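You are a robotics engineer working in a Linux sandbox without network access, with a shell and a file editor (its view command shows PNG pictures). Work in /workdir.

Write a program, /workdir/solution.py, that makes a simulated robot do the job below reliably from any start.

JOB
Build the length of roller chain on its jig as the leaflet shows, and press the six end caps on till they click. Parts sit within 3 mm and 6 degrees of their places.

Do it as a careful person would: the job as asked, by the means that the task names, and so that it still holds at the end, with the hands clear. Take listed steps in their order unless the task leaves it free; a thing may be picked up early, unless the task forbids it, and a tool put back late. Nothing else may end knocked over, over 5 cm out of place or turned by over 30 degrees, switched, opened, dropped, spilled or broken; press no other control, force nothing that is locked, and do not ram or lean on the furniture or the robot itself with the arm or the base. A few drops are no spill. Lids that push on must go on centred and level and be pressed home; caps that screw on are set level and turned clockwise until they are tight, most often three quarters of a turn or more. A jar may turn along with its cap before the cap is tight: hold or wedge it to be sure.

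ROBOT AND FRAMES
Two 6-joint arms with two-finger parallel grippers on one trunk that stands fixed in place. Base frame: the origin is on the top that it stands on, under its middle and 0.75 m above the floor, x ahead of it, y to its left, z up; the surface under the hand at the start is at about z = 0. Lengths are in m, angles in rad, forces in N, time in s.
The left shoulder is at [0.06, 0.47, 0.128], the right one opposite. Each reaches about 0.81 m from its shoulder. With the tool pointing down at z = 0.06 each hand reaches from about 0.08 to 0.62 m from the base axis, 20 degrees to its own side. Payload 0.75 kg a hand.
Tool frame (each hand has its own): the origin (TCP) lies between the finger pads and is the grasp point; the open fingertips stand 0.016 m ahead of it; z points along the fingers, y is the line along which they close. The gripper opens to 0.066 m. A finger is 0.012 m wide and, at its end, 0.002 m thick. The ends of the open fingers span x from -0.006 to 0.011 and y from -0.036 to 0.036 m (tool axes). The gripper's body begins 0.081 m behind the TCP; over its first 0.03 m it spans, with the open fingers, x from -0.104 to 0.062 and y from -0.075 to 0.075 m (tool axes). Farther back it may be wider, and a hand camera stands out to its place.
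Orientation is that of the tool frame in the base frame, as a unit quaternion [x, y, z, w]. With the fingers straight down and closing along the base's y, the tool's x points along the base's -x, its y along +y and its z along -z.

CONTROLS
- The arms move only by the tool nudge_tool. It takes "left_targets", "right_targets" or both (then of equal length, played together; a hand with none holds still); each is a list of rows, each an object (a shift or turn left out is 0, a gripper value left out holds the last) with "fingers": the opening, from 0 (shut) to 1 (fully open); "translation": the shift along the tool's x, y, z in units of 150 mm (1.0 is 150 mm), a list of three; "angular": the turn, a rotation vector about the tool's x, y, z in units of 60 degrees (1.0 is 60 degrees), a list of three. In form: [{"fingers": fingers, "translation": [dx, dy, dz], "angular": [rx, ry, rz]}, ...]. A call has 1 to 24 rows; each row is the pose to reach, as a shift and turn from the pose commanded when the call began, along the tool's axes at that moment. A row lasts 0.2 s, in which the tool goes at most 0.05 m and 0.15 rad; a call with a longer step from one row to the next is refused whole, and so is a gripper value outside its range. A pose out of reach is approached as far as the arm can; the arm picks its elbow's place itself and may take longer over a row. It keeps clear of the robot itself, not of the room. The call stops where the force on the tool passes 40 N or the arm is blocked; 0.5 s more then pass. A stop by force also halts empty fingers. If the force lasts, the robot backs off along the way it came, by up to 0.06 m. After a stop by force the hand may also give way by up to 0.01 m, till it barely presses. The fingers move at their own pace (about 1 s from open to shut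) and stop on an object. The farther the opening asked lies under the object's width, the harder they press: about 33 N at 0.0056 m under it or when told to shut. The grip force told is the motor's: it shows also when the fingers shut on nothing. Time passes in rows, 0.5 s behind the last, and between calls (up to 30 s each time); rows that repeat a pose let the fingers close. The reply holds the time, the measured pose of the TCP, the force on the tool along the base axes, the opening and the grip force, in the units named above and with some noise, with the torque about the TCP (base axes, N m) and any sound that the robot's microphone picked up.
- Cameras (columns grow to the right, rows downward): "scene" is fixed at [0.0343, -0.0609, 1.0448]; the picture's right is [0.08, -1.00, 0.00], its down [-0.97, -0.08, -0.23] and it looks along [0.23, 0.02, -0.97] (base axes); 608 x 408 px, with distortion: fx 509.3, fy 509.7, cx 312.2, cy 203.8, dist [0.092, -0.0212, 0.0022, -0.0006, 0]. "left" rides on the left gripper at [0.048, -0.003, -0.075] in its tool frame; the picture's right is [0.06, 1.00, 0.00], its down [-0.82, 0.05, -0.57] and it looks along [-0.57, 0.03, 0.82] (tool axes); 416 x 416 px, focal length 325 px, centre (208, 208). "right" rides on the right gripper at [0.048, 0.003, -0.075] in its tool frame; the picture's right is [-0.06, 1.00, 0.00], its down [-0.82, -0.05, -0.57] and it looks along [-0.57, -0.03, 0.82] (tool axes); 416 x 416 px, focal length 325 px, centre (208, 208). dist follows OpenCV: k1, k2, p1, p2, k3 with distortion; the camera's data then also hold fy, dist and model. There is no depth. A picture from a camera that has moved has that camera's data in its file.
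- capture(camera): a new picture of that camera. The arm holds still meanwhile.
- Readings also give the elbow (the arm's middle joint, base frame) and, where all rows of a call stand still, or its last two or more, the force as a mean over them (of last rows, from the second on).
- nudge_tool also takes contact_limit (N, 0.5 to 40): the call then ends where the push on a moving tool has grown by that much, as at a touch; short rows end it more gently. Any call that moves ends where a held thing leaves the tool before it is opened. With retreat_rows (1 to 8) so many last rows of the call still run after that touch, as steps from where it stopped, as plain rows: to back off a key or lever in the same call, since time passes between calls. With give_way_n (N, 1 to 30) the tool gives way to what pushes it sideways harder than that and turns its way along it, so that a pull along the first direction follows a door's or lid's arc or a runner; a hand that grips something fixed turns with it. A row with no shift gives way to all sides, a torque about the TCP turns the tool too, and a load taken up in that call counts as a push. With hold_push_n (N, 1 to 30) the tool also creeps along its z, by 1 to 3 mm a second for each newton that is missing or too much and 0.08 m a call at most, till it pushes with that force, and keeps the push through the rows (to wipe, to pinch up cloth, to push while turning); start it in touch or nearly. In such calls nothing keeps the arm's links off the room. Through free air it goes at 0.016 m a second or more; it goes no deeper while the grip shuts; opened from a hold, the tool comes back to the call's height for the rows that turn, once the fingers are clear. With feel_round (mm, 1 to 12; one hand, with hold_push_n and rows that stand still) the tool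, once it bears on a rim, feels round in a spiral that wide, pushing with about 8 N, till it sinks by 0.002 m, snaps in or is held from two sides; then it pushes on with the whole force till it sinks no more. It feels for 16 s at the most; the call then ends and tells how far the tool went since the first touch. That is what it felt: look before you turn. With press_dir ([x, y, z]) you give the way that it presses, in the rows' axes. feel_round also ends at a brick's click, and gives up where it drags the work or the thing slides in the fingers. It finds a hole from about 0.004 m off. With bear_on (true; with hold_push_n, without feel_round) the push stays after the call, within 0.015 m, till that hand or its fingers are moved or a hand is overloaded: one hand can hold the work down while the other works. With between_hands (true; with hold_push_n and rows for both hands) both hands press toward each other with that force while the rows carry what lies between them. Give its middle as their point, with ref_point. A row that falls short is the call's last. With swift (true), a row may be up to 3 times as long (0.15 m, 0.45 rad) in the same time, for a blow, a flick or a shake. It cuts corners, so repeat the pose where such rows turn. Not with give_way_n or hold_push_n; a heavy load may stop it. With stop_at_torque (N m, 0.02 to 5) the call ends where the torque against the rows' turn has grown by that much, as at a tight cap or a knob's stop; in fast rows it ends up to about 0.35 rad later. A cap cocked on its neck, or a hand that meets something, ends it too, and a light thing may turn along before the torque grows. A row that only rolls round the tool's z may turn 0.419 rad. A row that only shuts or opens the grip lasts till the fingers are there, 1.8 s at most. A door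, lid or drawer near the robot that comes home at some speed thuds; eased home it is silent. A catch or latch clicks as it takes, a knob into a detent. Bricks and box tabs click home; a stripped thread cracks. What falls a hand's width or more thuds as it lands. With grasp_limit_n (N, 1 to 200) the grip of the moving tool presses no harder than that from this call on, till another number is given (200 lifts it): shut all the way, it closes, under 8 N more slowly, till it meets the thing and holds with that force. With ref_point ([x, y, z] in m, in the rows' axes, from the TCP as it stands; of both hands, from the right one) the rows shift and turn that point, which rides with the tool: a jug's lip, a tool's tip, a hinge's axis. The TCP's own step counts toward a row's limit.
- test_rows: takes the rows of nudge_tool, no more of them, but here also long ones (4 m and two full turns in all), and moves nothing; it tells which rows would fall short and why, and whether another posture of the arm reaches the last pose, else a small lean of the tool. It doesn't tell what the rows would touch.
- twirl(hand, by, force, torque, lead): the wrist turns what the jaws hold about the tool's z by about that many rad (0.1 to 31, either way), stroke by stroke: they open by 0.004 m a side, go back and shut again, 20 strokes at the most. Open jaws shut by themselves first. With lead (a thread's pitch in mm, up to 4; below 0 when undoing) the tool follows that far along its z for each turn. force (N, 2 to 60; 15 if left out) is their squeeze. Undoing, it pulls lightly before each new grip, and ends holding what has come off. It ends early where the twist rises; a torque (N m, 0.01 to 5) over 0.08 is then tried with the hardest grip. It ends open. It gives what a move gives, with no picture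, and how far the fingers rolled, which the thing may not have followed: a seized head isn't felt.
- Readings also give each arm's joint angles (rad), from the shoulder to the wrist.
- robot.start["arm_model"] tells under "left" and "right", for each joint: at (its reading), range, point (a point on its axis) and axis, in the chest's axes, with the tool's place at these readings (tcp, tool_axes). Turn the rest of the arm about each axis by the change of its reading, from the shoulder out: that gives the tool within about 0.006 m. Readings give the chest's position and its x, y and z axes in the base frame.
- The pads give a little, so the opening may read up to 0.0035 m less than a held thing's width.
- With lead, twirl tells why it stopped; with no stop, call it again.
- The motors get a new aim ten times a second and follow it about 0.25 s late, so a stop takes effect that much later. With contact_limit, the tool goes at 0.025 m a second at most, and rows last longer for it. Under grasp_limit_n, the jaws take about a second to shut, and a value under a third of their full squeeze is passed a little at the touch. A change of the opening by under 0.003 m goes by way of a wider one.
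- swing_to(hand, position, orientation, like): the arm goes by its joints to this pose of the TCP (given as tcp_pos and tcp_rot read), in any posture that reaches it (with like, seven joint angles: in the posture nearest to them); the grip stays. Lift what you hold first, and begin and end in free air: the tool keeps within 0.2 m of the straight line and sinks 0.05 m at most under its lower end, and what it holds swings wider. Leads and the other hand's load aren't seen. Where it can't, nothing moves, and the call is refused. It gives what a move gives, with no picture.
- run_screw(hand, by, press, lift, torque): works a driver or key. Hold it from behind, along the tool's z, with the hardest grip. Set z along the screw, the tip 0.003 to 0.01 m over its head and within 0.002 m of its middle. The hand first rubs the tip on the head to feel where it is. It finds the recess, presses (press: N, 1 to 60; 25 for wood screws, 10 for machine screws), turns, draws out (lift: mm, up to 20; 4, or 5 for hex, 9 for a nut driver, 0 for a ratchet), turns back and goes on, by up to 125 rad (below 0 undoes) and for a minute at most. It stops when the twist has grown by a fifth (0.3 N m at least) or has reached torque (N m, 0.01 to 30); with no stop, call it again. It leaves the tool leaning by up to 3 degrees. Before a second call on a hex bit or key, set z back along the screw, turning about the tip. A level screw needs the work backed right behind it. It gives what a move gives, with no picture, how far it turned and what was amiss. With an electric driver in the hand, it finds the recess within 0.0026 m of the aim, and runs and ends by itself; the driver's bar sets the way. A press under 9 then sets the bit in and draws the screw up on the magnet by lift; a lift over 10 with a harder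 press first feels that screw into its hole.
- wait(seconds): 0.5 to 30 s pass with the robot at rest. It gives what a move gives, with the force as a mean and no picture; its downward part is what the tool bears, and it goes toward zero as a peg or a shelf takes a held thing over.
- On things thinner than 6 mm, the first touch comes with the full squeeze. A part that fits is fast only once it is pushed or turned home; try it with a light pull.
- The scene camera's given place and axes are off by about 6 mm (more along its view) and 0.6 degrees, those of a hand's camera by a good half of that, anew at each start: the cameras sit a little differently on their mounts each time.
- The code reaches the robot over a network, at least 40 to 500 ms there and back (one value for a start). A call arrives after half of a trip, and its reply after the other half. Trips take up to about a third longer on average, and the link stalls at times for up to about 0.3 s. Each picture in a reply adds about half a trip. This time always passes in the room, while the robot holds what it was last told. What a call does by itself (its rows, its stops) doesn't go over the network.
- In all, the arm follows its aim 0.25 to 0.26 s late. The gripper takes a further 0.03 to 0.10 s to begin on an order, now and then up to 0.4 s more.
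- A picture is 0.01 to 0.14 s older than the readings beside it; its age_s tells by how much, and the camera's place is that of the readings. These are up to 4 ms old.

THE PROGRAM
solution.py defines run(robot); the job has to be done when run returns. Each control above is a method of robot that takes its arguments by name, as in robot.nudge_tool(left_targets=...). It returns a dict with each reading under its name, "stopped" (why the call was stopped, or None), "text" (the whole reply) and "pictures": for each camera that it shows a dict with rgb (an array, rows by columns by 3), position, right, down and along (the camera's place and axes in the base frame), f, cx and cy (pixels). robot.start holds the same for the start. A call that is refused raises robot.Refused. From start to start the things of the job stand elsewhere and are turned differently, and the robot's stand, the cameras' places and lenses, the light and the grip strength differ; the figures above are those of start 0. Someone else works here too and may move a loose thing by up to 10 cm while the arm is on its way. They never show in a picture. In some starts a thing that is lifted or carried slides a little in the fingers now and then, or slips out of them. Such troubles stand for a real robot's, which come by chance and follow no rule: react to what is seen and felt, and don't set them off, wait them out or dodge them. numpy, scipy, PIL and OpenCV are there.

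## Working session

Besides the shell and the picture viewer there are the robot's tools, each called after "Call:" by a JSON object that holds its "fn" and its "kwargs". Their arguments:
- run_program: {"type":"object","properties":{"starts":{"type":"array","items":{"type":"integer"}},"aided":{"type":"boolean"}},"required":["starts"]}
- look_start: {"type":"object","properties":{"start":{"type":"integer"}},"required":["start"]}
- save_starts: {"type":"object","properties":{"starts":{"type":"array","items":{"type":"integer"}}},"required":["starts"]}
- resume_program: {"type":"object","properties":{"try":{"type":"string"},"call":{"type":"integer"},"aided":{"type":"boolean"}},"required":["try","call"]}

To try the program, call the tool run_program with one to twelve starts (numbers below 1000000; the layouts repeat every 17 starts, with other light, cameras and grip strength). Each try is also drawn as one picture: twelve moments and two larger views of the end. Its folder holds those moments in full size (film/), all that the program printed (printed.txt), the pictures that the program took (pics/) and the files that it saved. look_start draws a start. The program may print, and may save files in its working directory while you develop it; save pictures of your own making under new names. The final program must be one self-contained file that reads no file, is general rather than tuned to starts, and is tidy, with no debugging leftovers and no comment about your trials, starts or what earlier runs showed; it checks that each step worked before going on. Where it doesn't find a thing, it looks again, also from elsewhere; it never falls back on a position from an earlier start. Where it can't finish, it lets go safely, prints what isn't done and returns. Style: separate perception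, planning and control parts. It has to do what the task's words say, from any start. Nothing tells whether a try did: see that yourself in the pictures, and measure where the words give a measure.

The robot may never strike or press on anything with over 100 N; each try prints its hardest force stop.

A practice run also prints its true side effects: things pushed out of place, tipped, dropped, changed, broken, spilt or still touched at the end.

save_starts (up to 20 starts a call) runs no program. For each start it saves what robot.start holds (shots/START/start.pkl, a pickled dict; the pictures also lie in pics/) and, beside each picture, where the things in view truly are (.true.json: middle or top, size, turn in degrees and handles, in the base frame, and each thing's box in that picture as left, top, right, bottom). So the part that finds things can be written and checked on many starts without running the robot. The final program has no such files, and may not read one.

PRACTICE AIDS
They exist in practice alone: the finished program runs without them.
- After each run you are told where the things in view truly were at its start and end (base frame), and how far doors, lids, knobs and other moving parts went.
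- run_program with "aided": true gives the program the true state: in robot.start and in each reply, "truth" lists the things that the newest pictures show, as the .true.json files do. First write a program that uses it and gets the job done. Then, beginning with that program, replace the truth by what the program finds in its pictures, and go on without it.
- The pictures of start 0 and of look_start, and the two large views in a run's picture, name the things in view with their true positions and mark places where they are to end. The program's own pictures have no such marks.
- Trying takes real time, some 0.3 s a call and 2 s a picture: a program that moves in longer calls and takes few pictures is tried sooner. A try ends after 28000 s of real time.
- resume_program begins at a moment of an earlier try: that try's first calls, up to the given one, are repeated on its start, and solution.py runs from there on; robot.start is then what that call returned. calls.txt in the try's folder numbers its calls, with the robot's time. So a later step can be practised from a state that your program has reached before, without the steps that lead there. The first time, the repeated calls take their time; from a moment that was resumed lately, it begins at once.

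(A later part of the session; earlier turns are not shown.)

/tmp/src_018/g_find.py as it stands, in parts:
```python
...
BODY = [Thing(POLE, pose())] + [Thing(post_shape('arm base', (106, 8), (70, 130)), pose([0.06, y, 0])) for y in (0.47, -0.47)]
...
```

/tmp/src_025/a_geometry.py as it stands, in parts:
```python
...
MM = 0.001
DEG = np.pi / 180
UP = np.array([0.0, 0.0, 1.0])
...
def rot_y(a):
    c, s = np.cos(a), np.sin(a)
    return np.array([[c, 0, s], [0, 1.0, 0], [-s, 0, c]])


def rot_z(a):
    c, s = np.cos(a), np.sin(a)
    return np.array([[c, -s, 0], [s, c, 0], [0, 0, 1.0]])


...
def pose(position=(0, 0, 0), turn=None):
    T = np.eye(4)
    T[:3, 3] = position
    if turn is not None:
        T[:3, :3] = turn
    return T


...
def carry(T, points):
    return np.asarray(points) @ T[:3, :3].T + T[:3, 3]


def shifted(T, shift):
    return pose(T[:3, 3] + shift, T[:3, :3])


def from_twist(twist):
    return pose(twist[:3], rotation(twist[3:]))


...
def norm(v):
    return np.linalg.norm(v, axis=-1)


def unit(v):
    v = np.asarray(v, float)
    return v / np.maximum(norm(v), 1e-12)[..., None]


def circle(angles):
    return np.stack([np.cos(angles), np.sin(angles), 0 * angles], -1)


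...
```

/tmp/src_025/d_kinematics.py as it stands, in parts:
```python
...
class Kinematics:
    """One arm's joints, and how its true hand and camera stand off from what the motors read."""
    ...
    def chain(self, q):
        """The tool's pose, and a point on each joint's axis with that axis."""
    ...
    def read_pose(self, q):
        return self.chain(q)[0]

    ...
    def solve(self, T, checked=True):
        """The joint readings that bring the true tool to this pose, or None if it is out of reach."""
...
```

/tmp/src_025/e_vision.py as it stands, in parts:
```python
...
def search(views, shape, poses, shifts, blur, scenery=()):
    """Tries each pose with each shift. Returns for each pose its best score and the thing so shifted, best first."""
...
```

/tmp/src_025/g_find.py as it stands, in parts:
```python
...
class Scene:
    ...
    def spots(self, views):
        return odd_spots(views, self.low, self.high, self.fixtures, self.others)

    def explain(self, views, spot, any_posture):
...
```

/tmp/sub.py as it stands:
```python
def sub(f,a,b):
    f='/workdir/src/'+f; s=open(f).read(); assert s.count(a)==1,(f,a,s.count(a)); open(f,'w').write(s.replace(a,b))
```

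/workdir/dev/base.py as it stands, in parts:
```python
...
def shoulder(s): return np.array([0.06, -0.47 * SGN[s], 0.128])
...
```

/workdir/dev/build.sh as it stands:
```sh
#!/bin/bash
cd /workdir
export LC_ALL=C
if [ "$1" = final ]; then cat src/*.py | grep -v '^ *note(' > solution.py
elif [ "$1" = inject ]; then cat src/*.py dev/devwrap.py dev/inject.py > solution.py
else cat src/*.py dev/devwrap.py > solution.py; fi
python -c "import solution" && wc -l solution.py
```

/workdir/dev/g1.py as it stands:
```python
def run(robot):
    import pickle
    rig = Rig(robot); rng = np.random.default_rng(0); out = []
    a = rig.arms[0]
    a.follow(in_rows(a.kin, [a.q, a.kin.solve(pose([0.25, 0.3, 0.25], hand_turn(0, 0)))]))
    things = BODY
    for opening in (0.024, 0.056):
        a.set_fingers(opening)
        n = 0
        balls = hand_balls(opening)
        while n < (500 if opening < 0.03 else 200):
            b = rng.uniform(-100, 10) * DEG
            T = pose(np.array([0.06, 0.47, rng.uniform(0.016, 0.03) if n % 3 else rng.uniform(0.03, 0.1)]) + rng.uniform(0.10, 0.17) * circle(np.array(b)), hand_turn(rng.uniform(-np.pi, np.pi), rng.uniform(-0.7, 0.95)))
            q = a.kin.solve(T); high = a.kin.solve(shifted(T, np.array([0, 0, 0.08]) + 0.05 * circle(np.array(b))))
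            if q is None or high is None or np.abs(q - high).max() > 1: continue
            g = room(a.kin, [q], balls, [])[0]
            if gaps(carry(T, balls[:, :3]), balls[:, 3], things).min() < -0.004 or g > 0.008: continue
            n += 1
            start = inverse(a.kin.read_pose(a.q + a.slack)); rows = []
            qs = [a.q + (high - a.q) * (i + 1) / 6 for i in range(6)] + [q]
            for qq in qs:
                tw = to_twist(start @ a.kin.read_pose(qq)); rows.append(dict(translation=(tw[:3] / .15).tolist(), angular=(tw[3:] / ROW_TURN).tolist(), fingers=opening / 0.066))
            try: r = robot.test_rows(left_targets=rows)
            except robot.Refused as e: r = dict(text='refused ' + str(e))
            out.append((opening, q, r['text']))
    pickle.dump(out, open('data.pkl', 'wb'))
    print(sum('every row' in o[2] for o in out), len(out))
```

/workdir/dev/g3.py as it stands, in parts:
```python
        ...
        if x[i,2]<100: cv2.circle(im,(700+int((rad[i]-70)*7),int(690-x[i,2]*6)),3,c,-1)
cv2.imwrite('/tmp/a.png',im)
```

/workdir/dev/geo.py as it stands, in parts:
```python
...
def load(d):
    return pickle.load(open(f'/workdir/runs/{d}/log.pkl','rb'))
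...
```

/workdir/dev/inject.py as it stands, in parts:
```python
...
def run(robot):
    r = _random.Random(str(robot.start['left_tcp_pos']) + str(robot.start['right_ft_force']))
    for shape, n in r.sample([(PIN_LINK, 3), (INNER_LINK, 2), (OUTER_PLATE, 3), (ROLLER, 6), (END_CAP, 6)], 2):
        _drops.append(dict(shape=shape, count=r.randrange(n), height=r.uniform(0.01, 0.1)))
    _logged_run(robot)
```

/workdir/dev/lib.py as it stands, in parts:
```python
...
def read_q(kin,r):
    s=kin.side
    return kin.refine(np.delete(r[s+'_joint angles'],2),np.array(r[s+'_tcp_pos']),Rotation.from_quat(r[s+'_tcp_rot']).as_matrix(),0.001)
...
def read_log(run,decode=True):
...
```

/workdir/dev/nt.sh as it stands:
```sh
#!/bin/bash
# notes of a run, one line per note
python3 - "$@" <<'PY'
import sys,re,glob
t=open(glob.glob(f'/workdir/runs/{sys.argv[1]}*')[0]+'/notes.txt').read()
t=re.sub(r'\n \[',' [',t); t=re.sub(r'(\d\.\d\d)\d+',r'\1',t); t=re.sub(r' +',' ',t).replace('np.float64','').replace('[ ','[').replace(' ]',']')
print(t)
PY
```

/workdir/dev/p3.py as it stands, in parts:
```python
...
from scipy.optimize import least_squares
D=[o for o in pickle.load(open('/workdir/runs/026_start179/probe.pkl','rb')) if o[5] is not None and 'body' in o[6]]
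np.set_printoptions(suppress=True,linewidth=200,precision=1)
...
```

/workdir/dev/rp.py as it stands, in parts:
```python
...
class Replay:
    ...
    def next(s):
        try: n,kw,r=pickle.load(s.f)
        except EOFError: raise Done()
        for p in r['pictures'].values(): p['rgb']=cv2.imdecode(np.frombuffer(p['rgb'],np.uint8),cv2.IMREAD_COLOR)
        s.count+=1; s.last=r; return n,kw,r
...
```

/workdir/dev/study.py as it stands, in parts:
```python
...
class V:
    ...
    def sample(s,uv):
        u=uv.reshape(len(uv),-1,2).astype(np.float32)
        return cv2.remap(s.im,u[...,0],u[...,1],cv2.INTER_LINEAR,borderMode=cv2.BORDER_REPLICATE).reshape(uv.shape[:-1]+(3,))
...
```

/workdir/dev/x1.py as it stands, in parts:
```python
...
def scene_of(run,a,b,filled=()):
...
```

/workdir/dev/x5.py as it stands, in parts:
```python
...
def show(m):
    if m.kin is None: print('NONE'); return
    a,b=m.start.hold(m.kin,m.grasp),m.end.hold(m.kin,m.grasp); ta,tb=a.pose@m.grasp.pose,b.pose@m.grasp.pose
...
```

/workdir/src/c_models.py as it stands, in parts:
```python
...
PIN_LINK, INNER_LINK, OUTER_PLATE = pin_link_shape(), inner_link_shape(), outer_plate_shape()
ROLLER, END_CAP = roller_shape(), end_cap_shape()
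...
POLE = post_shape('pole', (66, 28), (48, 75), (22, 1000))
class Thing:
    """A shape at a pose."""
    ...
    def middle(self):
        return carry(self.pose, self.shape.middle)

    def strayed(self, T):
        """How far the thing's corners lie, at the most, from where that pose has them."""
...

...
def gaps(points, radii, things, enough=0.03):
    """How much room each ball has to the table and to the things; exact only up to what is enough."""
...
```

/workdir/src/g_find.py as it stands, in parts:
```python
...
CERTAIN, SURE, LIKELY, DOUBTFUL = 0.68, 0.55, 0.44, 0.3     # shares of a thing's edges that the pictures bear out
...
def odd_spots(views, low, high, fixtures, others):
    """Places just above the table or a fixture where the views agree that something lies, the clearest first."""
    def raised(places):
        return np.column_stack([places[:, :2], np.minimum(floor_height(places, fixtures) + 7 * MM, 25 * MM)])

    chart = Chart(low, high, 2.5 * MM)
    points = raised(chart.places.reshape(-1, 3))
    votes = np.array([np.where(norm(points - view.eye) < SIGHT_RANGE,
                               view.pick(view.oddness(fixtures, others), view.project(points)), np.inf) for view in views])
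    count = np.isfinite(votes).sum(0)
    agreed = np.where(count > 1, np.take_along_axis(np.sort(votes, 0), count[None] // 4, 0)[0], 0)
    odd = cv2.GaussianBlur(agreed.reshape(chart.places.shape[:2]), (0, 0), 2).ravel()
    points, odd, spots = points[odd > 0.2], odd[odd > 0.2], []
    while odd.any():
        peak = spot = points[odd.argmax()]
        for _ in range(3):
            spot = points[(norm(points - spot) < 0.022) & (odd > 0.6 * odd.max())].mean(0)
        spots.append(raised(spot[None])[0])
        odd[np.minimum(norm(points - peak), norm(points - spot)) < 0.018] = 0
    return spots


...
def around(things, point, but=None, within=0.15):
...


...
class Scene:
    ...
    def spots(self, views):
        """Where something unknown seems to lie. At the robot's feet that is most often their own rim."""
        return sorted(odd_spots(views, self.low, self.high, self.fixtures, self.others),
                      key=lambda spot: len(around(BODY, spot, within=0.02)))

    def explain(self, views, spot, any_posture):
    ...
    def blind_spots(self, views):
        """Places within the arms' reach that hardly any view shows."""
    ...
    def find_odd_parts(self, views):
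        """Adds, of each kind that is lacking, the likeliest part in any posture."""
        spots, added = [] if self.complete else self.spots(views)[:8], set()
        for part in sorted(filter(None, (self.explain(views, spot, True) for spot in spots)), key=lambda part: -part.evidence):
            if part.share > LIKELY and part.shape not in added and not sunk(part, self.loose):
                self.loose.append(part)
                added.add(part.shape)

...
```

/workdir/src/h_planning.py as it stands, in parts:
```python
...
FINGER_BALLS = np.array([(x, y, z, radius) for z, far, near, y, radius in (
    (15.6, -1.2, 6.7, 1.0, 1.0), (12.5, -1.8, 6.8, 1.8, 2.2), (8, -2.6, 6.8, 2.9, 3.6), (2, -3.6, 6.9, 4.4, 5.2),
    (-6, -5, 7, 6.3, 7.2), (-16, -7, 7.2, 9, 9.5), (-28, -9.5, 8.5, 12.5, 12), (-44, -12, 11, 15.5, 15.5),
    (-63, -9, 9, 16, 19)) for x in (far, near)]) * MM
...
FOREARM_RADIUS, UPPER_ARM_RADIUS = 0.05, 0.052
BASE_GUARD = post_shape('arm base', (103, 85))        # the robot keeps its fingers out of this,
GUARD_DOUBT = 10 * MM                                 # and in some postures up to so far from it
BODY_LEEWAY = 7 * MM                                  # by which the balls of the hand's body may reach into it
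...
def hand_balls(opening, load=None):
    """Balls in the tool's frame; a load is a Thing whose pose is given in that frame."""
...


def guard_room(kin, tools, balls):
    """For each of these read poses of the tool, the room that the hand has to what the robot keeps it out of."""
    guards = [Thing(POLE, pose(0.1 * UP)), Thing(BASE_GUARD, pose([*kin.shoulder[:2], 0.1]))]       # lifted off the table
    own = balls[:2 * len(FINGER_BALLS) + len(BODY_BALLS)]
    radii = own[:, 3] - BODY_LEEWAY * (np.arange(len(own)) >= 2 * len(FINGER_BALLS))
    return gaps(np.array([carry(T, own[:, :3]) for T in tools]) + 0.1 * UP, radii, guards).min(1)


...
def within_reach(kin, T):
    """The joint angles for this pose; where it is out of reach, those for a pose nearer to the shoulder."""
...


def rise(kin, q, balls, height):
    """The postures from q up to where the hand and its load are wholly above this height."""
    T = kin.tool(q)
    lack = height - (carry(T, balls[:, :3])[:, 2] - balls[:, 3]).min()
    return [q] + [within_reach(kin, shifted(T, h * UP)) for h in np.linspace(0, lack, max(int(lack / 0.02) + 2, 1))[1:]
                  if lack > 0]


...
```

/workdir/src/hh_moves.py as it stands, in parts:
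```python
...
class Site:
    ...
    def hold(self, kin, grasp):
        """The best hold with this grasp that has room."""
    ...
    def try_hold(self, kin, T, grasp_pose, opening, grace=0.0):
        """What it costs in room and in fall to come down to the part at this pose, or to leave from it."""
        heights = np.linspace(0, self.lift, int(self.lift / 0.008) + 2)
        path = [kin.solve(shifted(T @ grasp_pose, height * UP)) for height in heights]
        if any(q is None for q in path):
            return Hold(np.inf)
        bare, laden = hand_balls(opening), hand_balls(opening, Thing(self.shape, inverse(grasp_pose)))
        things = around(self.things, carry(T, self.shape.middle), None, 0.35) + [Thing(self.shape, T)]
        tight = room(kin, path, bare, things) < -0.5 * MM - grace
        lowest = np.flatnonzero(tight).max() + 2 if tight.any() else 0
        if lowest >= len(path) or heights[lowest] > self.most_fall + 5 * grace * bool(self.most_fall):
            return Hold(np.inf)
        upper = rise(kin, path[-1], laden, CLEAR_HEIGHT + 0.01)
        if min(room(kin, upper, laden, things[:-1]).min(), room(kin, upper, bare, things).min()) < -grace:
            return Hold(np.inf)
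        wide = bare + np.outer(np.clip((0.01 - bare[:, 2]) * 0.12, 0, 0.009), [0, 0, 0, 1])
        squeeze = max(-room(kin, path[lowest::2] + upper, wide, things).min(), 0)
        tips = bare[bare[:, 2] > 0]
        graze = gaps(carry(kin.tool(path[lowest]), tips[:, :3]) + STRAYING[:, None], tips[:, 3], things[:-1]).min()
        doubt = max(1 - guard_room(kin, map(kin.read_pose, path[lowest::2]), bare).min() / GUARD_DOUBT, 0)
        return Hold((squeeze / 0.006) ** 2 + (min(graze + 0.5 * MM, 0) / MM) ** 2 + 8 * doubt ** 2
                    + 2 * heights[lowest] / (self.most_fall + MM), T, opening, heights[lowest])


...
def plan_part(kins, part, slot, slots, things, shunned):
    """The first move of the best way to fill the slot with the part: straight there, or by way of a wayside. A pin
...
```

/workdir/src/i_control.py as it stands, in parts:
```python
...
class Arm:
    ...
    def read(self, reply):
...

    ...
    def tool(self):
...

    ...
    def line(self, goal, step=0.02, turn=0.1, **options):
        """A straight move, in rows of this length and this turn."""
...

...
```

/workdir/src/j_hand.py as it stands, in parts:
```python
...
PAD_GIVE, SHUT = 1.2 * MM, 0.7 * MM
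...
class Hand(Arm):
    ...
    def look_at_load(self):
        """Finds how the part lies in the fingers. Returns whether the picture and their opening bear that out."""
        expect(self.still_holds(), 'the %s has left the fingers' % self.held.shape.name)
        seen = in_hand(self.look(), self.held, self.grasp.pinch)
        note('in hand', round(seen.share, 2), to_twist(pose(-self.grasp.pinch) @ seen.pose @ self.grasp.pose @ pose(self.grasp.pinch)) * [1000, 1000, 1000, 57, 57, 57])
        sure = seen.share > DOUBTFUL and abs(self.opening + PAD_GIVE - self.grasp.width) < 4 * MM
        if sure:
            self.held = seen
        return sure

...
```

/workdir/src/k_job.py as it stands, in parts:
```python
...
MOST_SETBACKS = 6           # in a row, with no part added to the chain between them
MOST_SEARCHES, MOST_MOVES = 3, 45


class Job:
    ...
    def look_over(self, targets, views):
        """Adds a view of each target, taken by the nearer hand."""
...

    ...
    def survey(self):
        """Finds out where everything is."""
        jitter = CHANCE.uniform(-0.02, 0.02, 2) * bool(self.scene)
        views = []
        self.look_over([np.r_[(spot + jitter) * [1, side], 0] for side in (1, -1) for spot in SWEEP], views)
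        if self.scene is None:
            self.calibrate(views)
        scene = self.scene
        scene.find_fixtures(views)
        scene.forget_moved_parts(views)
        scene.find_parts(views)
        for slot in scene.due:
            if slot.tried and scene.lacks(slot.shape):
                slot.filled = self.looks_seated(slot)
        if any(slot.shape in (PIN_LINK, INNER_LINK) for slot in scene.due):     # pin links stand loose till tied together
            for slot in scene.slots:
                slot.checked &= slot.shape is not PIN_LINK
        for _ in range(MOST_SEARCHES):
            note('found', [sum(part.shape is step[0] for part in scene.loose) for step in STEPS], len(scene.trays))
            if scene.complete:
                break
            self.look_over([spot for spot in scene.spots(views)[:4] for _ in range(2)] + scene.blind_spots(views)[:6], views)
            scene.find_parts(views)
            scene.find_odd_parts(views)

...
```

```bash
cd /workdir; python - <<'EOF'
exec(open('/tmp/sub.py').read())
sub('g_find.py','''        """Where something unknown seems to lie. At the robot's feet that is most often their own rim."""
        return sorted(odd_spots(views, self.low, self.high, self.fixtures, self.others),
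                      key=lambda spot: len(around(BODY, spot, within=0.02)))
''','''        return odd_spots(views, self.low, self.high, self.fixtures, self.others)
''')
sub('g_find.py','self.spots(views)[:8], set()','self.spots(views)[:12], set()')
sub('k_job.py','''        for _ in range(MOST_SEARCHES):
''','''        for most in SEARCHES:
''')
sub('k_job.py','''            self.look_over([spot for spot in scene.spots(views)[:4] for _ in range(2)] + scene.blind_spots(views)[:6], views)
''','''            self.look_over([spot for spot in scene.spots(views)[:most] for _ in range(2)] + scene.blind_spots(views)[:6], views)
''')
sub('k_job.py','''MOST_SEARCHES, MOST_MOVES = 3, 45
''','''MOST_MOVES = 45
SEARCHES = (4, 7, 10)       # at how many odd spots each further search for a part that is lacking has a closer look
''')
EOF
cd dev; cat > b8.py <<'EOF'
from x5 import *
from x1 import views_range
for run,a,b,fl,y in (('025_start179',284,372,(0,1,2,3),0.37),('025_start179',0,118,(),0.37),('025_start180',0,118,(),0.42),('024_start163',0,118,(),0.42)):
    kins,V,sc=scene_of(run,a,b,fl)
    for i in (0,1,2,3): sc.slots[i].filled=True
    sh=INNER_LINK if y<0.4 else OUTER_PLATE
    sc.loose=[p for p in sc.loose if p.shape is not PIN_LINK and not (sh is OUTER_PLATE and p.shape is INNER_LINK)]
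    p=min((p for p in sc.loose if p.shape is sh),key=lambda p:norm(p.middle[:2]-[0.06,0.47])); slot=sc.slots[4 if y<0.4 else 5]; shun=[]
    for i in range(4):
        m=plan_part(kins,p,slot,[],sc.things,shun); show(m)
        if m.kin is None: break
        h=m.start.hold(m.kin,m.grasp); T=h.pose@m.grasp.pose; q=m.kin.solve(T)
        print('    guard gap %.1f'%(guard_room(m.kin,[m.kin.read_pose(q)],hand_balls(h.opening))[0]*1000)); shun.append((m.kin.side,T))
    print()
EOF
python b8.py
```

```text
inner link 2  left  cost 3.8 (g2.2 a0.0 b1.6) from [130. 370.   7.] to slot lean 30/30 w 16 open 34 d 13 short 78 at [16.  0.  7.]
    guard gap 13.3
inner link 2  left  cost 6.3 (g2.2 a2.5 b1.6) from [130. 370.   7.] to slot lean 30/30 w 16 open 34 d 13 short 78 at [16.  0.  7.]
    guard gap 13.3
inner link 2  left  cost 7.1 (g2.2 a0.6 b0.0) from [130. 370.   7.] to [140. 100.   0.] lean 30/30 w 16 open 34 d 13 short 0 at [-16.   0.   7.]
    guard gap 9.5
inner link 2  left  cost 8.8 (g2.2 a5.0 b1.6) from [130. 370.   7.] to slot lean 30/30 w 16 open 34 d 13 short 78 at [16.  0.  7.]
    guard gap 13.3

inner link 2  left  cost 3.8 (g2.2 a0.0 b1.6) from [132. 370.   7.] to slot lean 30/30 w 16 open 34 d 13 short 78 at [16.  0.  7.]
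    guard gap 15.2
inner link 2  left  cost 6.3 (g2.2 a2.5 b1.6) from [132. 370.   7.] to slot lean 30/30 w 16 open 34 d 13 short 78 at [16.  0.  7.]
    guard gap 15.2
inner link 2  left  cost 7.2 (g2.2 a0.6 b0.0) from [132. 370.   7.] to [140. 100.   0.] lean 30/30 w 16 open 34 d 13 short 0 at [-16.   0.   7.]
    guard gap 11.6
inner link 2  left  cost 8.8 (g2.2 a5.0 b1.6) from [132. 370.   7.] to slot lean 30/30 w 16 open 34 d 13 short 78 at [16.  0.  7.]
    guard gap 15.2

outer plate 1 left  cost 1.7 (g0.3 a0.1 b1.3) from [203. 421.  25.] to slot lean 20/20 w 16 open 34 d 12 short 55 at [0.  0.  1.1]
    guard gap 8.9
outer plate 1 left  cost 2.2 (g1.3 a0.0 b0.9) from [203. 421.  25.] to slot lean 40/40 w 16 open 34 d 12 short 0 at [0.  0.  1.1]
    guard gap 15.7
outer plate 1 left  cost 2.3 (g0.3 a0.7 b1.3) from [203. 421.  25.] to slot lean 20/20 w 16 open 24 d 12 short 55 at [0.  0.  1.1]
    guard gap 11.4
outer plate 1 left  cost 4.2 (g0.3 a2.6 b1.3) from [203. 421.  25.] to slot lean 20/20 w 16 open 34 d 12 short 55 at [0.  0.  1.1]
    guard gap 8.9

outer plate 1 left  cost 1.7 (g0.3 a0.1 b1.3) from [203. 421.  25.] to slot lean 20/20 w 16 open 34 d 12 short 55 at [0.  0.  1.1]
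    guard gap 9.1
outer plate 1 left  cost 2.2 (g1.3 a0.0 b0.9) from [203. 421.  25.] to slot lean 40/40 w 16 open 34 d 12 short 0 at [0.  0.  1.1]
    guard gap 15.9
outer plate 1 left  cost 2.3 (g0.3 a0.7 b1.3) from [203. 421.  25.] to slot lean 20/20 w 16 open 24 d 12 short 55 at [0.  0.  1.1]
    guard gap 11.6
outer plate 1 left  cost 4.2 (g0.3 a2.6 b1.3) from [203. 421.  25.] to slot lean 20/20 w 16 open 34 d 12 short 55 at [0.  0.  1.1]
    guard gap 9.1
```

```bash
cd /workdir/dev; cat > b9.py <<'EOF'
from lib import *
import re
np.set_printoptions(precision=1)
for run in sorted(glob.glob('/workdir/runs/02[2458]_*')):
    if 'robot\'s body' not in open(run+'/notes.txt').read(): continue
    L=read_log(run,False)
    for i,(n,kw,r) in enumerate(L):
        m=re.search(r"\(row (\d+): the arm would meet the robot's body; short by ([\d.]+)",r.get('text',''))
        if not m: continue
        s='left' if 'left_targets' in kw else 'right'; k=Kinematics(s)
        last=next(L[j][2] for j in range(i-1,-1,-1) if 'left_tcp_pos' in L[j][2])
        rows=kw[s+'_targets']; j=int(m[1])-1
        T0=k.read_pose(read_q(k,last)); T=T0@from_twist(np.r_[np.array(rows[j]['translation'])*0.15,np.array(rows[j]['angular'])*np.pi/3])
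        Te=k.read_pose(read_q(k,r)); b=hand_balls(last[s+'_opening']); q=k.solve(T,False)
        p=T[:3,3]-k.shoulder*[1,1,0]; rad=unit(p*[1,1,0])
        W=carry(T,b[:,:3])-k.shoulder; up=rot_z(k.sign*q[0])@rot_y(q[1])@UP; al=np.clip(W@up,0,0.3); d=norm(W-al[:,None]*up)-b[:,3]
        print(run[-12:],i,s,'row',j+1,len(rows),'short',m[2],'r %.0f az %.0f z %.0f'%(norm(p[:2])*1000,np.arctan2(p[1],p[0])/DEG,p[2]*1000),'axes rad',np.round(T[:3,:3].T@rad*100),'open %.0f'%(last[s+'_opening']*1000),'guard %.1f / end %.1f'%tuple(guard_room(k,[T,Te],b)*1000),'upper %.0f'%(d.min()*1000-52),b[d.argmin()]*1000,'q',np.round(q/DEG))
EOF
python b9.py
```

```text
024_start154 1509 left row 7 8 short 0.007 r 409 az -112 z 204 axes rad [ 92. -36. -14.] open 66 guard 26.6 / end 28.6 upper 192 [ -89.    7. -114.   31.] q [113.  16.  74.  -2.  98. 160.]
024_start163 446 left row 4 5 short 0.003 r 156 az -21 z 46 axes rad [-31.  95. -10.] open 34 guard 9.2 / end 9.3 upper 33 [  9. -62. -90.  26.] q [ 41. -19. 150. -18.  62. -41.]
024_start163 529 left row 3 5 short 0.003 r 156 az -20 z 44 axes rad [ 28. -96.  -8.] open 34 guard 8.0 / end 9.0 upper 32 [ -9.  62. -90.  26.] q [ 41. -19. 150. -18.  61. 139.]
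025_start179 380 left row 10 12 short 0.015 r 135 az -49 z 60 axes rad [ 71.  68. -19.] open 19 guard 5.3 / end 10.5 upper 29 [ -89.   -7. -114.   31.] q [  38.  -24.  149.    8.   68. -152.]
025_start179 476 left row 8 12 short 0.007 r 141 az -46 z 86 axes rad [-66. -64. -38.] open 34 guard 14.2 / end 13.2 upper 66 [ 11.   32.5 -44.   15.5] q [ 30. -15. 140.  11.  82.  19.]
025_start179 571 left row 8 12 short 0.007 r 134 az -58 z 84 axes rad [-54.  62. -57.] open 51 guard 1.6 / end 2.3 upper 62 [  6.9 -29.9   2.    5.2] q [ 78.  -3. 136. -13.  90. -14.]
025_start179 669 left row 10 12 short 0.015 r 135 az -49 z 61 axes rad [ 71.  68. -19.] open 19 guard 5.3 / end 10.6 upper 30 [ -89.   -7. -114.   31.] q [  38.  -24.  149.    8.   68. -152.]
025_start179 762 left row 8 12 short 0.006 r 140 az -47 z 86 axes rad [-66. -65. -38.] open 34 guard 13.7 / end 12.9 upper 65 [ 11.   32.5 -44.   15.5] q [ 30. -15. 140.  12.  82.  19.]
025_start180 425 left row 3 5 short 0.004 r 155 az -20 z 44 axes rad [ 29. -95.  -9.] open 34 guard 7.7 / end 8.8 upper 31 [ -9.  62. -90.  26.] q [ 40. -19. 150. -18.  62. 139.]
025_start180 506 left row 4 5 short 0.003 r 156 az -21 z 46 axes rad [-31.  95. -10.] open 34 guard 9.4 / end 10.2 upper 33 [  9. -62. -90.  26.] q [ 41. -19. 150. -18.  62. -41.]
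025_start186 1322 right row 3 4 short 0.004 r 151 az 15 z 43 axes rad [ 61.  77. -15.] open 34 guard 8.5 / end 10.1 upper 42 [ -9. -62. -90.  26.] q [ 24. -20. 150.  -8.  61. 142.]
```

```bash
cd /workdir/dev; cat > p5.py <<'EOF'
import pickle
from lib import *
D=[o for o in pickle.load(open('/workdir/runs/026_start179/probe.pkl','rb')) if o[5] is not None and 'body' in o[6]]
k=Kinematics('left'); nf=2*len(FINGER_BALLS)
im=np.full((900,1400,3),255,np.uint8)
def put(x,y,c): cv2.circle(im,(int(x),int(y)),3,c,-1)
for a,z,f,act,R,r,why,i in D:
    T=pose([r*np.cos(a),r*np.sin(a),z],R); b=hand_balls(act*0.066); P=carry(T,b[:,:3])*1000; rad=b[:,3]*1000
    rho=np.hypot(P[:,0],P[:,1])
    def cyl(r,h): dr=rho-r; dz=P[:,2]-h; return np.hypot(np.maximum(dr,0),np.maximum(dz,0))+np.minimum(np.maximum(dr,dz),0)
    d=np.minimum(cyl(105,87),cyl(60,125))-rad+7*(np.arange(len(b))>=nf); j=d.argmin()
    az=np.arctan2(P[j,1],P[j,0])/DEG; c=(255,0,0) if j>=nf else (0,0,255) if b[j,2]>-0.02 else (0,160,0)
    put(700+(az+60)*5,150-d[j]*5,c)
    put(100+P[j,2]*3,450-d[j]*5,c)
    put(1000+(R[:,1]@[np.cos(a),np.sin(a),0])*250,450-d[j]*5,c)
    put(350+(R[:,0]@[np.cos(a),np.sin(a),0])*250,750-d[j]*5,c)
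    put(1000+(R[:,2]@[np.cos(a),np.sin(a),0])*250,750-d[j]*5,c)
for y in (150,450,750):
    for dd in (-10,0,10): cv2.line(im,(0,y-dd*5),(1400,y-dd*5),(180,180,180),1)
for az in range(-135,46,45): cv2.putText(im,str(az),(700+(az+60)*5,280),0,0.5,(0,0,0))
for z in range(0,180,20): cv2.putText(im,str(z),(100+z*3,580),0,0.5,(0,0,0))
cv2.imwrite('/tmp/a.png',im[...,::-1])
EOF
python p5.py
```

```text
(no output)
```

View /tmp/a.png

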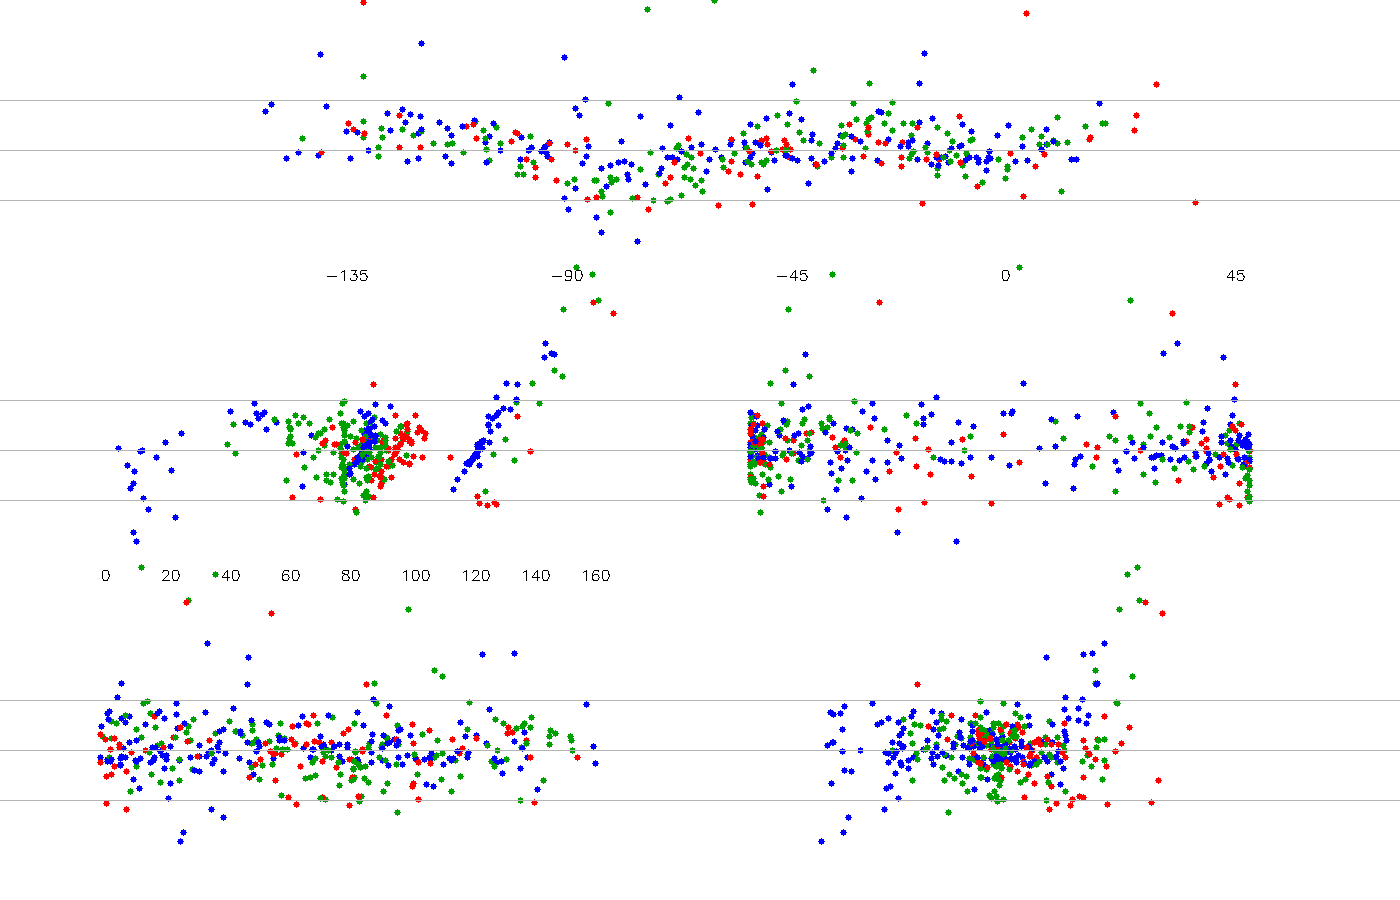

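```bash
cd /workdir; python - <<'EOF'
exec(open('/tmp/sub.py').read())
sub('h_planning.py','GUARD_DOUBT = 10 * MM  ','GUARD_DOUBT = 19 * MM  ')
sub('h_planning.py','''    """The postures from q up to where the hand and its load are wholly above this height."""
    T = kin.tool(q)
    lack = height - (carry(T, balls[:, :3])[:, 2] - balls[:, 3]).min()
    return [q] + [within_reach(kin, shifted(T, h * UP)) for h in np.linspace(0, lack, max(int(lack / 0.02) + 2, 1))[1:]
                  if lack > 0]
''','''    """The postures from q up to where the hand and its load are wholly above this height. Close to the arm's base
    they veer away from it."""
    T = kin.tool(q)
    lack = height - (carry(T, balls[:, :3])[:, 2] - balls[:, 3]).min()
    if lack <= 0:
        return [q]
    heights, away = np.linspace(0, lack, int(lack / 0.02) + 2)[1:], unit((T[:3, 3] - kin.shoulder) * [1, 1, 0])
    spare = guard_room(kin, [shifted(kin.read_pose(q), h * UP) for h in heights], balls, [])
    veers = np.minimum(1.3 * max(GUARD_DOUBT - spare.min(), 0), 0.5 * heights)
    return [q] + [within_reach(kin, shifted(T, h * UP + veer * away)) for h, veer in zip(heights, veers)]
''')
sub('h_planning.py','''def guard_room(kin, tools, balls):
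    """For each of these read poses of the tool, the room that the hand has to what the robot keeps it out of."""
    guards = [Thing(POLE, pose(0.1 * UP)), Thing(BASE_GUARD, pose([*kin.shoulder[:2], 0.1]))]       # lifted off the table
''','''def guard_room(kin, tools, balls):
    """For each of these read poses of the tool, the room that the hand has to what the robot keeps it out of."""
    guard = Thing(BASE_GUARD, pose([*kin.shoulder[:2], 0.1]))       # lifted off the table
''')
sub('h_planning.py','''+ 0.1 * UP, radii, guards).min(1)''','''+ 0.1 * UP, radii, [guard]).min(1)''')
sub('h_planning.py',''', balls, [])
''',''', balls)
''')
sub('hh_moves.py','map(kin.read_pose, path[lowest::2]), bare)','map(kin.read_pose, path[lowest::2] + upper), bare)')
EOF
sed -n '/^def room/,/^def strain/p' src/h_planning.py; grep -n "def shifted" -A3 src/a_geometry.py
```

```text
def room(kin, path, balls, things):
    """For each posture of the path, the least room that hand and forearm have to the things and to the robot."""
    chains = [kin.chain(q) for q in path]
    elbows, wrists = (np.array([chain[1][i] for chain in chains]) for i in (2, 3))
    forearm = wrists[:, None] + np.linspace(0.2, 1, 5)[:, None] * (elbows - wrists)[:, None]
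    true = np.array([carry(kin.tool(q), balls[:, :3]) for q in path])
    read = np.array([carry(chain[0], balls[:, :3]) for chain in chains])
    upper = np.array([rot_z(kin.sign * q[0]) @ rot_y(q[1]) @ UP for q in path])[:, None]
    along = np.clip(((read - kin.shoulder) * upper).sum(2), 0, UPPER_ARM[2])[..., None]
    return np.min([gaps(true, balls[:, 3], things).min(1), guard_room(kin, [chain[0] for chain in chains], balls),
                   gaps(forearm, FOREARM_RADIUS, list(things) + BODY[:1]).min(1),
                   (norm(read - kin.shoulder - along * upper) - balls[:, 3]).min(1) - UPPER_ARM_RADIUS], 0)


def strain(kin, q):
53:def shifted(T, shift):
54-    return pose(T[:3, 3] + shift, T[:3, :3])
55-
56-
```

```bash
cd /workdir; python - <<'EOF'
exec(open('/tmp/sub.py').read())
sub('h_planning.py','''    chains = [kin.chain(q) for q in path]
''','''    chains, things = [kin.chain(q) for q in path], list(things) + BODY[:1]
''')
sub('h_planning.py','gaps(forearm, FOREARM_RADIUS, list(things) + BODY[:1])','gaps(forearm, FOREARM_RADIUS, things)')
EOF
cd dev; python - <<'EOF'
s=open('b8.py').read()
s=s.replace("shun.append((m.kin.side,T))","shun.append((m.kin.side,T)); B=hand_balls(h.opening); P=rise(m.kin,m.kin.solve(shifted(T,0.028*UP)),B,0.19); print('    ',guard_room(m.kin,map(m.kin.read_pose,P),B)*1000)").replace('range(4)','range(3)').replace(",('024_start163',0,118,(),0.42)","")
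open('b8.py','w').write(s)
EOF
python b8.py; cat m1.py | head -40
```

```text
inner link 2  left  cost 4.5 (g2.2 a0.7 b1.6) from [130. 370.   7.] to slot lean 30/30 w 16 open 34 d 13 short 78 at [16.  0.  7.]
    guard gap 13.3
     [13.4 20.7 20.8 23.5 30.  30.  30.  30.  30. ]
inner link 2  left  cost 7.0 (g2.2 a3.2 b1.6) from [130. 370.   7.] to slot lean 30/30 w 16 open 34 d 13 short 78 at [16.  0.  7.]
    guard gap 13.3
     [13.4 20.7 20.8 23.5 30.  30.  30.  30.  30. ]
inner link 2  left  cost 8.5 (g2.2 a2.4 b0.0) from [130. 370.   7.] to [140. 100.   0.] lean 30/30 w 16 open 24 d 13 short 0 at [-16.   0.   7.]
    guard gap 11.9
     [12.  20.6 22.4 25.3 30.  30.  30.  30.  30.  30. ]

inner link 2  left  cost 4.1 (g2.2 a0.3 b1.6) from [132. 370.   7.] to slot lean 30/30 w 16 open 34 d 13 short 78 at [16.  0.  7.]
    guard gap 15.2
     [15.2 20.1 20.2 21.1 28.9 30.  30.  30.  30.  30. ]
inner link 2  left  cost 6.6 (g2.2 a2.8 b1.6) from [132. 370.   7.] to slot lean 30/30 w 16 open 34 d 13 short 78 at [16.  0.  7.]
    guard gap 15.2
     [15.2 20.1 20.2 21.1 28.9 30.  30.  30.  30.  30. ]
inner link 2  left  cost 8.0 (g2.2 a1.8 b0.0) from [132. 370.   7.] to [140. 100.   0.] lean 30/30 w 16 open 34 d 13 short 0 at [-16.   0.   7.]
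    guard gap 11.6
     [11.6 20.8 22.3 24.8 30.  30.  30.  30.  30.  30. ]

outer plate 1 left  cost 2.5 (g1.3 a0.2 b0.9) from [203. 421.  25.] to slot lean 40/40 w 16 open 34 d 12 short 0 at [0.  0.  1.1]
    guard gap 15.7
     [18.4 23.7 29.9 30.  30.  30.  30.  30.  30. ]
outer plate 1 left  cost 2.7 (g0.7 a0.7 b1.2) from [203. 421.  25.] to slot lean 30/30 w 16 open 34 d 12 short 47 at [0.  0.  1.1]
    guard gap 13.3
     [17.4 23.1 29.5 30.  30.  30.  30.  30.  30. ]
outer plate 1 left  cost 3.6 (g0.3 a2.0 b1.3) from [203. 421.  25.] to slot lean 20/20 w 16 open 24 d 12 short 55 at [0.  0.  1.1]
    guard gap 11.4
     [18.3 25.7 30.  30.  30.  30.  30.  30.  30. ]

"""Monte Carlo: a part is moved by 5-10 cm; is there still a plan?"""
from x5 import *
R=np.random.default_rng(int(sys.argv[1]))
for n in list(range(102,119))*3:
    for k,reps in ((0,2),(1,5),(3,1),(4,2)):
      for _ in range(reps):
        kins,sc=load_scene(n); shape=STEPS[k][0]; order=[x[0] for x in STEPS]
        for s in sc.slots: s.filled=order.index(s.shape)<k
        sc.loose=[p for p in sc.loose if order.index(p.shape)>=k]
        c=[p for p in sc.loose if p.shape is shape and abs(p.pose[2,2])>0.95]
        if not c: continue
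        p=c[R.integers(len(c))]; others=[t for t in sc.things if t is not p and t not in BODY[1:]]; z0=floor_height(p.middle[None],sc.fixtures)[0]
        for _ in range(200):
            T=shifted(p.pose,R.uniform(0.05,0.1)*circle(np.array(R.uniform(0,7)))); pts=carry(T,shape.corners)
            if np.abs(floor_height(pts,sc.fixtures)-z0).max()>0.002 or T[0,3]<0 or abs(T[1,3]-sc.jig.pose[1,3])>0.62 or np.hypot(T[0,3]-0.06,abs(T[1,3])-0.47)<0.1: continue
            b=carry(T,shape.balls[:,:3]); b=b[b[:,2]>T[2,3]+0.003]; r=shape.high[1]
            if min(t.distance(b).min() for t in others if not (t in sc.trays and z0>0.005))>r+0.006: break
        else: continue
        p.pose=T; slots=sorted(sc.due,key=lambda s:s.middle[1]); parts=sorted((q for q in sc.loose if q.shape is shape),key=lambda q:q.middle[1]); slot=slots[min(parts.index(p),len(slots)-1)]
        t=time.time(); m=plan_part(kins,p,slot,sc.slots,sc.things,[])
        near=sorted((t.distance(carry(T,shape.middle)[None]+0.004*UP)[0],t.shape.name) for t in sc.things if t is not p and not (t in sc.trays and z0>0.005))[0]
        print(n,shape.name.replace(' ','_'),'cost %.1f'%m.cost,np.round(p.middle*1000),'yaw %.0f'%(heading(T)/DEG),'near %s %.0f'%(near[1],near[0]*1000),'%.0fs'%(time.time()-t),flush=True)
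```

```bash
cd /workdir/dev; ./nt.sh 025_start171 | sed -n '/^#406/,/^#539/p' | cut -c1-160; echo; ./nt.sh 025_start181 | grep -B4 -A6 "not as it seemed" | cut -c1-160; echo;  ./nt.sh 025_start183 | grep -B4 -A6 "not as it seemed" | cut -c1-160; echo; ./nt.sh 025_start186 | grep -B10 -A4 "does not show" | cut -c1-160; echo; ./nt.sh 025_start185 | grep -B7 -A5 "while lifting" | cut -c1-200
```

```text
#406 settled [1.7 0.3 -0.8]
#407 take miss [1.2 0.9 -1.4] open 36.0
#412 in hand 0.84 [-2.8 0.4 -1. -0. -1. -0.3]
#422 dip [[1.1 0.1 -4.7] [1. 0.1 -4.6]]
#424 in hand 0.78 [-2.8 0.4 -1.1 -0. -0.9 -0.3]
#424 enter [[1.3 -0.4 -8.6] [1.3 -0.4 -8.4]]
#425 slid 1.73 [1.2 -0.5 2.]
#432 seat pin link 1 0.64 0.64 0.5
#438 SETBACK something has moved: pin link
#513 found [1, 2, 3, 6, 6] 2
#518 seat pin link 1 0.67 0.67 0.5
#523 seat pin link 2 0.64 0.64 0.5
#527 side 0.72 [0.2 0.8 -5.8 -0.1 -0.2 -0.1]
#527 MOVE pin link 3 right 2.2 [155.8 -93.1 5.3] slot w 37.1 lean 65 at [0. 0. 45.] deep 12.0
#530 close 0.7 0.67 101 [-0.1 -0.2 -0.2 -0.1 0.1 0.1]
#539 settled [0.1 -0.3 1.1]

#1118 seat end cap 4 0.74 0.74 -1.0
#1122 side 0.88 [-0.5 0.3 -0.6 0.1 -0. -0.9]
#1122 MOVE end cap 5 right 0.0 [203.3 -363.8 23.3] slot w 15.8 lean 0 at [0. 0. 8.5] deep 12.0
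#1125 close 0.59 -0.0 44 [-0.3 0.2 -0.5 0.1 0. 0.2]
#1125 SETBACK the end cap is not as it seemed
#1197 found [0, 0, 0, 0, 2] 2
#1201 side 0.9 [-0.5 0.7 -0.3 0. -0. -0.3]
#1201 MOVE end cap 5 right 0.0 [241.4 -310.3 23.] slot w 15.8 lean 0 at [0. 0. 8.5] deep 12.0
#1204 close 0.88 0.85 45 [0.8 -0.3 0.1 0. 0. 0.2]
#1210 settled [-0.3 0.2 0.4]
#1211 take miss [-0.3 0.2 0.5] open 15.0

#1027 seat end cap 2 0.72 0.72 0.5
#1031 side 0.84 [-0.3 -0. 0.6 0.1 -0. 0.6]
#1031 MOVE end cap 3 right 0.0 [198.9 -333.9 24.] slot w 15.8 lean 0 at [0. 0. 8.5] deep 12.0
#1034 close 0.57 0.0 45 [0.1 -0. 0.2 0.1 -0. 1.4]
#1034 SETBACK the end cap is not as it seemed
#1110 found [0, 0, 0, 0, 4] 2
#1114 side 0.86 [-0. -0.1 0.7 0.1 -0. 0.3]
#1114 MOVE end cap 3 right 0.0 [249.7 -284.3 23.7] slot w 15.8 lean 0 at [0. 0. 8.5] deep 12.0
#1118 close 0.86 0.89 45 [0.4 0.3 0.4 -0.2 -0. 0.2]
#1124 settled [0.2 -0.1 0.4]
#1125 take miss [0.4 -0.3 -0.1] open 14.8

#681 slid 38.40 [0.2 -1.2 4.1]
#688 seat outer plate 2 0.51 0.51 0.5
#693 side 0.7 [0.4 -0.3 -0.5 0. 0. -0.3]
#693 MOVE outer plate 3 right 2.1 [204.6 143.6 24.9] slot w 15.7 lean 40 at [0. 0. 1.1] deep 12.0
#696 close 0.66 0.6 64 [0.1 -0. 0.1 0. -0. -0.1]
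#701 settled [0.9 0.4 -0.7]
#702 take miss [0.9 0.6 -0.7] open 15.10
#707 in hand 0.57 [-0.4 0.2 -1.2 -0.3 -0.6 0.2]
#714 dip [[0. 0.9 -6.6] [-0. 0.9 -6.2]]
#715 in hand 0.29 [-0.2 0.2 -1.5 -0.2 -0.6 0.6]
#715 SETBACK the outer plate does not show in the fingers
#721 in hand 0.66 [-0.2 0.2 -1.5 -0.3 -0.3 0.6]
#800 found [0, 0, 1, 6, 6] 2
#804 side 0.68 [0.2 -0. -0.2 0. 0.1 0.]
#804 MOVE outer plate 3 right 4.0 [381.5 -0.1 1.3] slot w 15.7 lean 0 at [0. 0. 1.1] deep 15.6

#273 seat inner link 1 0.36 0.36 -1.0
#279 side 0.79 [-0.8 -0.1 0.1 0.1 0.1 0.2]
#279 MOVE inner link 2 right 6.1 [308.1 -12.2 7.4] slot w 47.4 lean 25 at [0. 0. 7.] deep 13.5
#283 close 0.79 0.91 64 [1. 0.1 -0.1 -0. 0.1 0.]
#287 settled [0.4 0.5 1.2]
#288 take miss [-0. -0.2 0.6] open 45.90
#289 !! stopped in row 9 (right hand): the held thing left the tool; the commanded pose is now the measured one []
#289 SETBACK stopped while lifting
#360 found [0, 1, 3, 6, 6] 2
#364 seat pin link 1 0.59 0.59 0.5
#368 seat pin link 2 0.61 0.61 0.5
#373 seat pin link 3 0.63 0.63 0.5
#379 side 0.73 [0.4 0.1 -0.3 -0. 0.1 0.9]
```

```bash
cd /workdir; python - <<'EOF'
exec(open('/tmp/sub.py').read())
sub('j_hand.py','''        sure = seen.share > DOUBTFUL and abs(self.opening + PAD_GIVE - self.grasp.width) < 4 * MM
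''','''        enough = DOUBTFUL - 0.08 * (seen.strayed(self.held.pose) < 1.5 * MM)
        sure = seen.share > enough and abs(self.opening + PAD_GIVE - self.grasp.width) < 4 * MM
''')
s=open('/workdir/dev/inject.py').read()
s=s.replace("r.sample([(PIN_LINK, 3), (INNER_LINK, 2), (OUTER_PLATE, 3), (ROLLER, 6), (END_CAP, 6)], 2)","[r.choice([(INNER_LINK, 2), (OUTER_PLATE, 3), (OUTER_PLATE, 3)]), r.choice([(PIN_LINK, 3), (PIN_LINK, 3), (ROLLER, 6), (END_CAP, 6)])]")
open('/workdir/dev/inject.py','w').write(s)
EOF
dev/build.sh inject
```

```text
2230 solution.py
```

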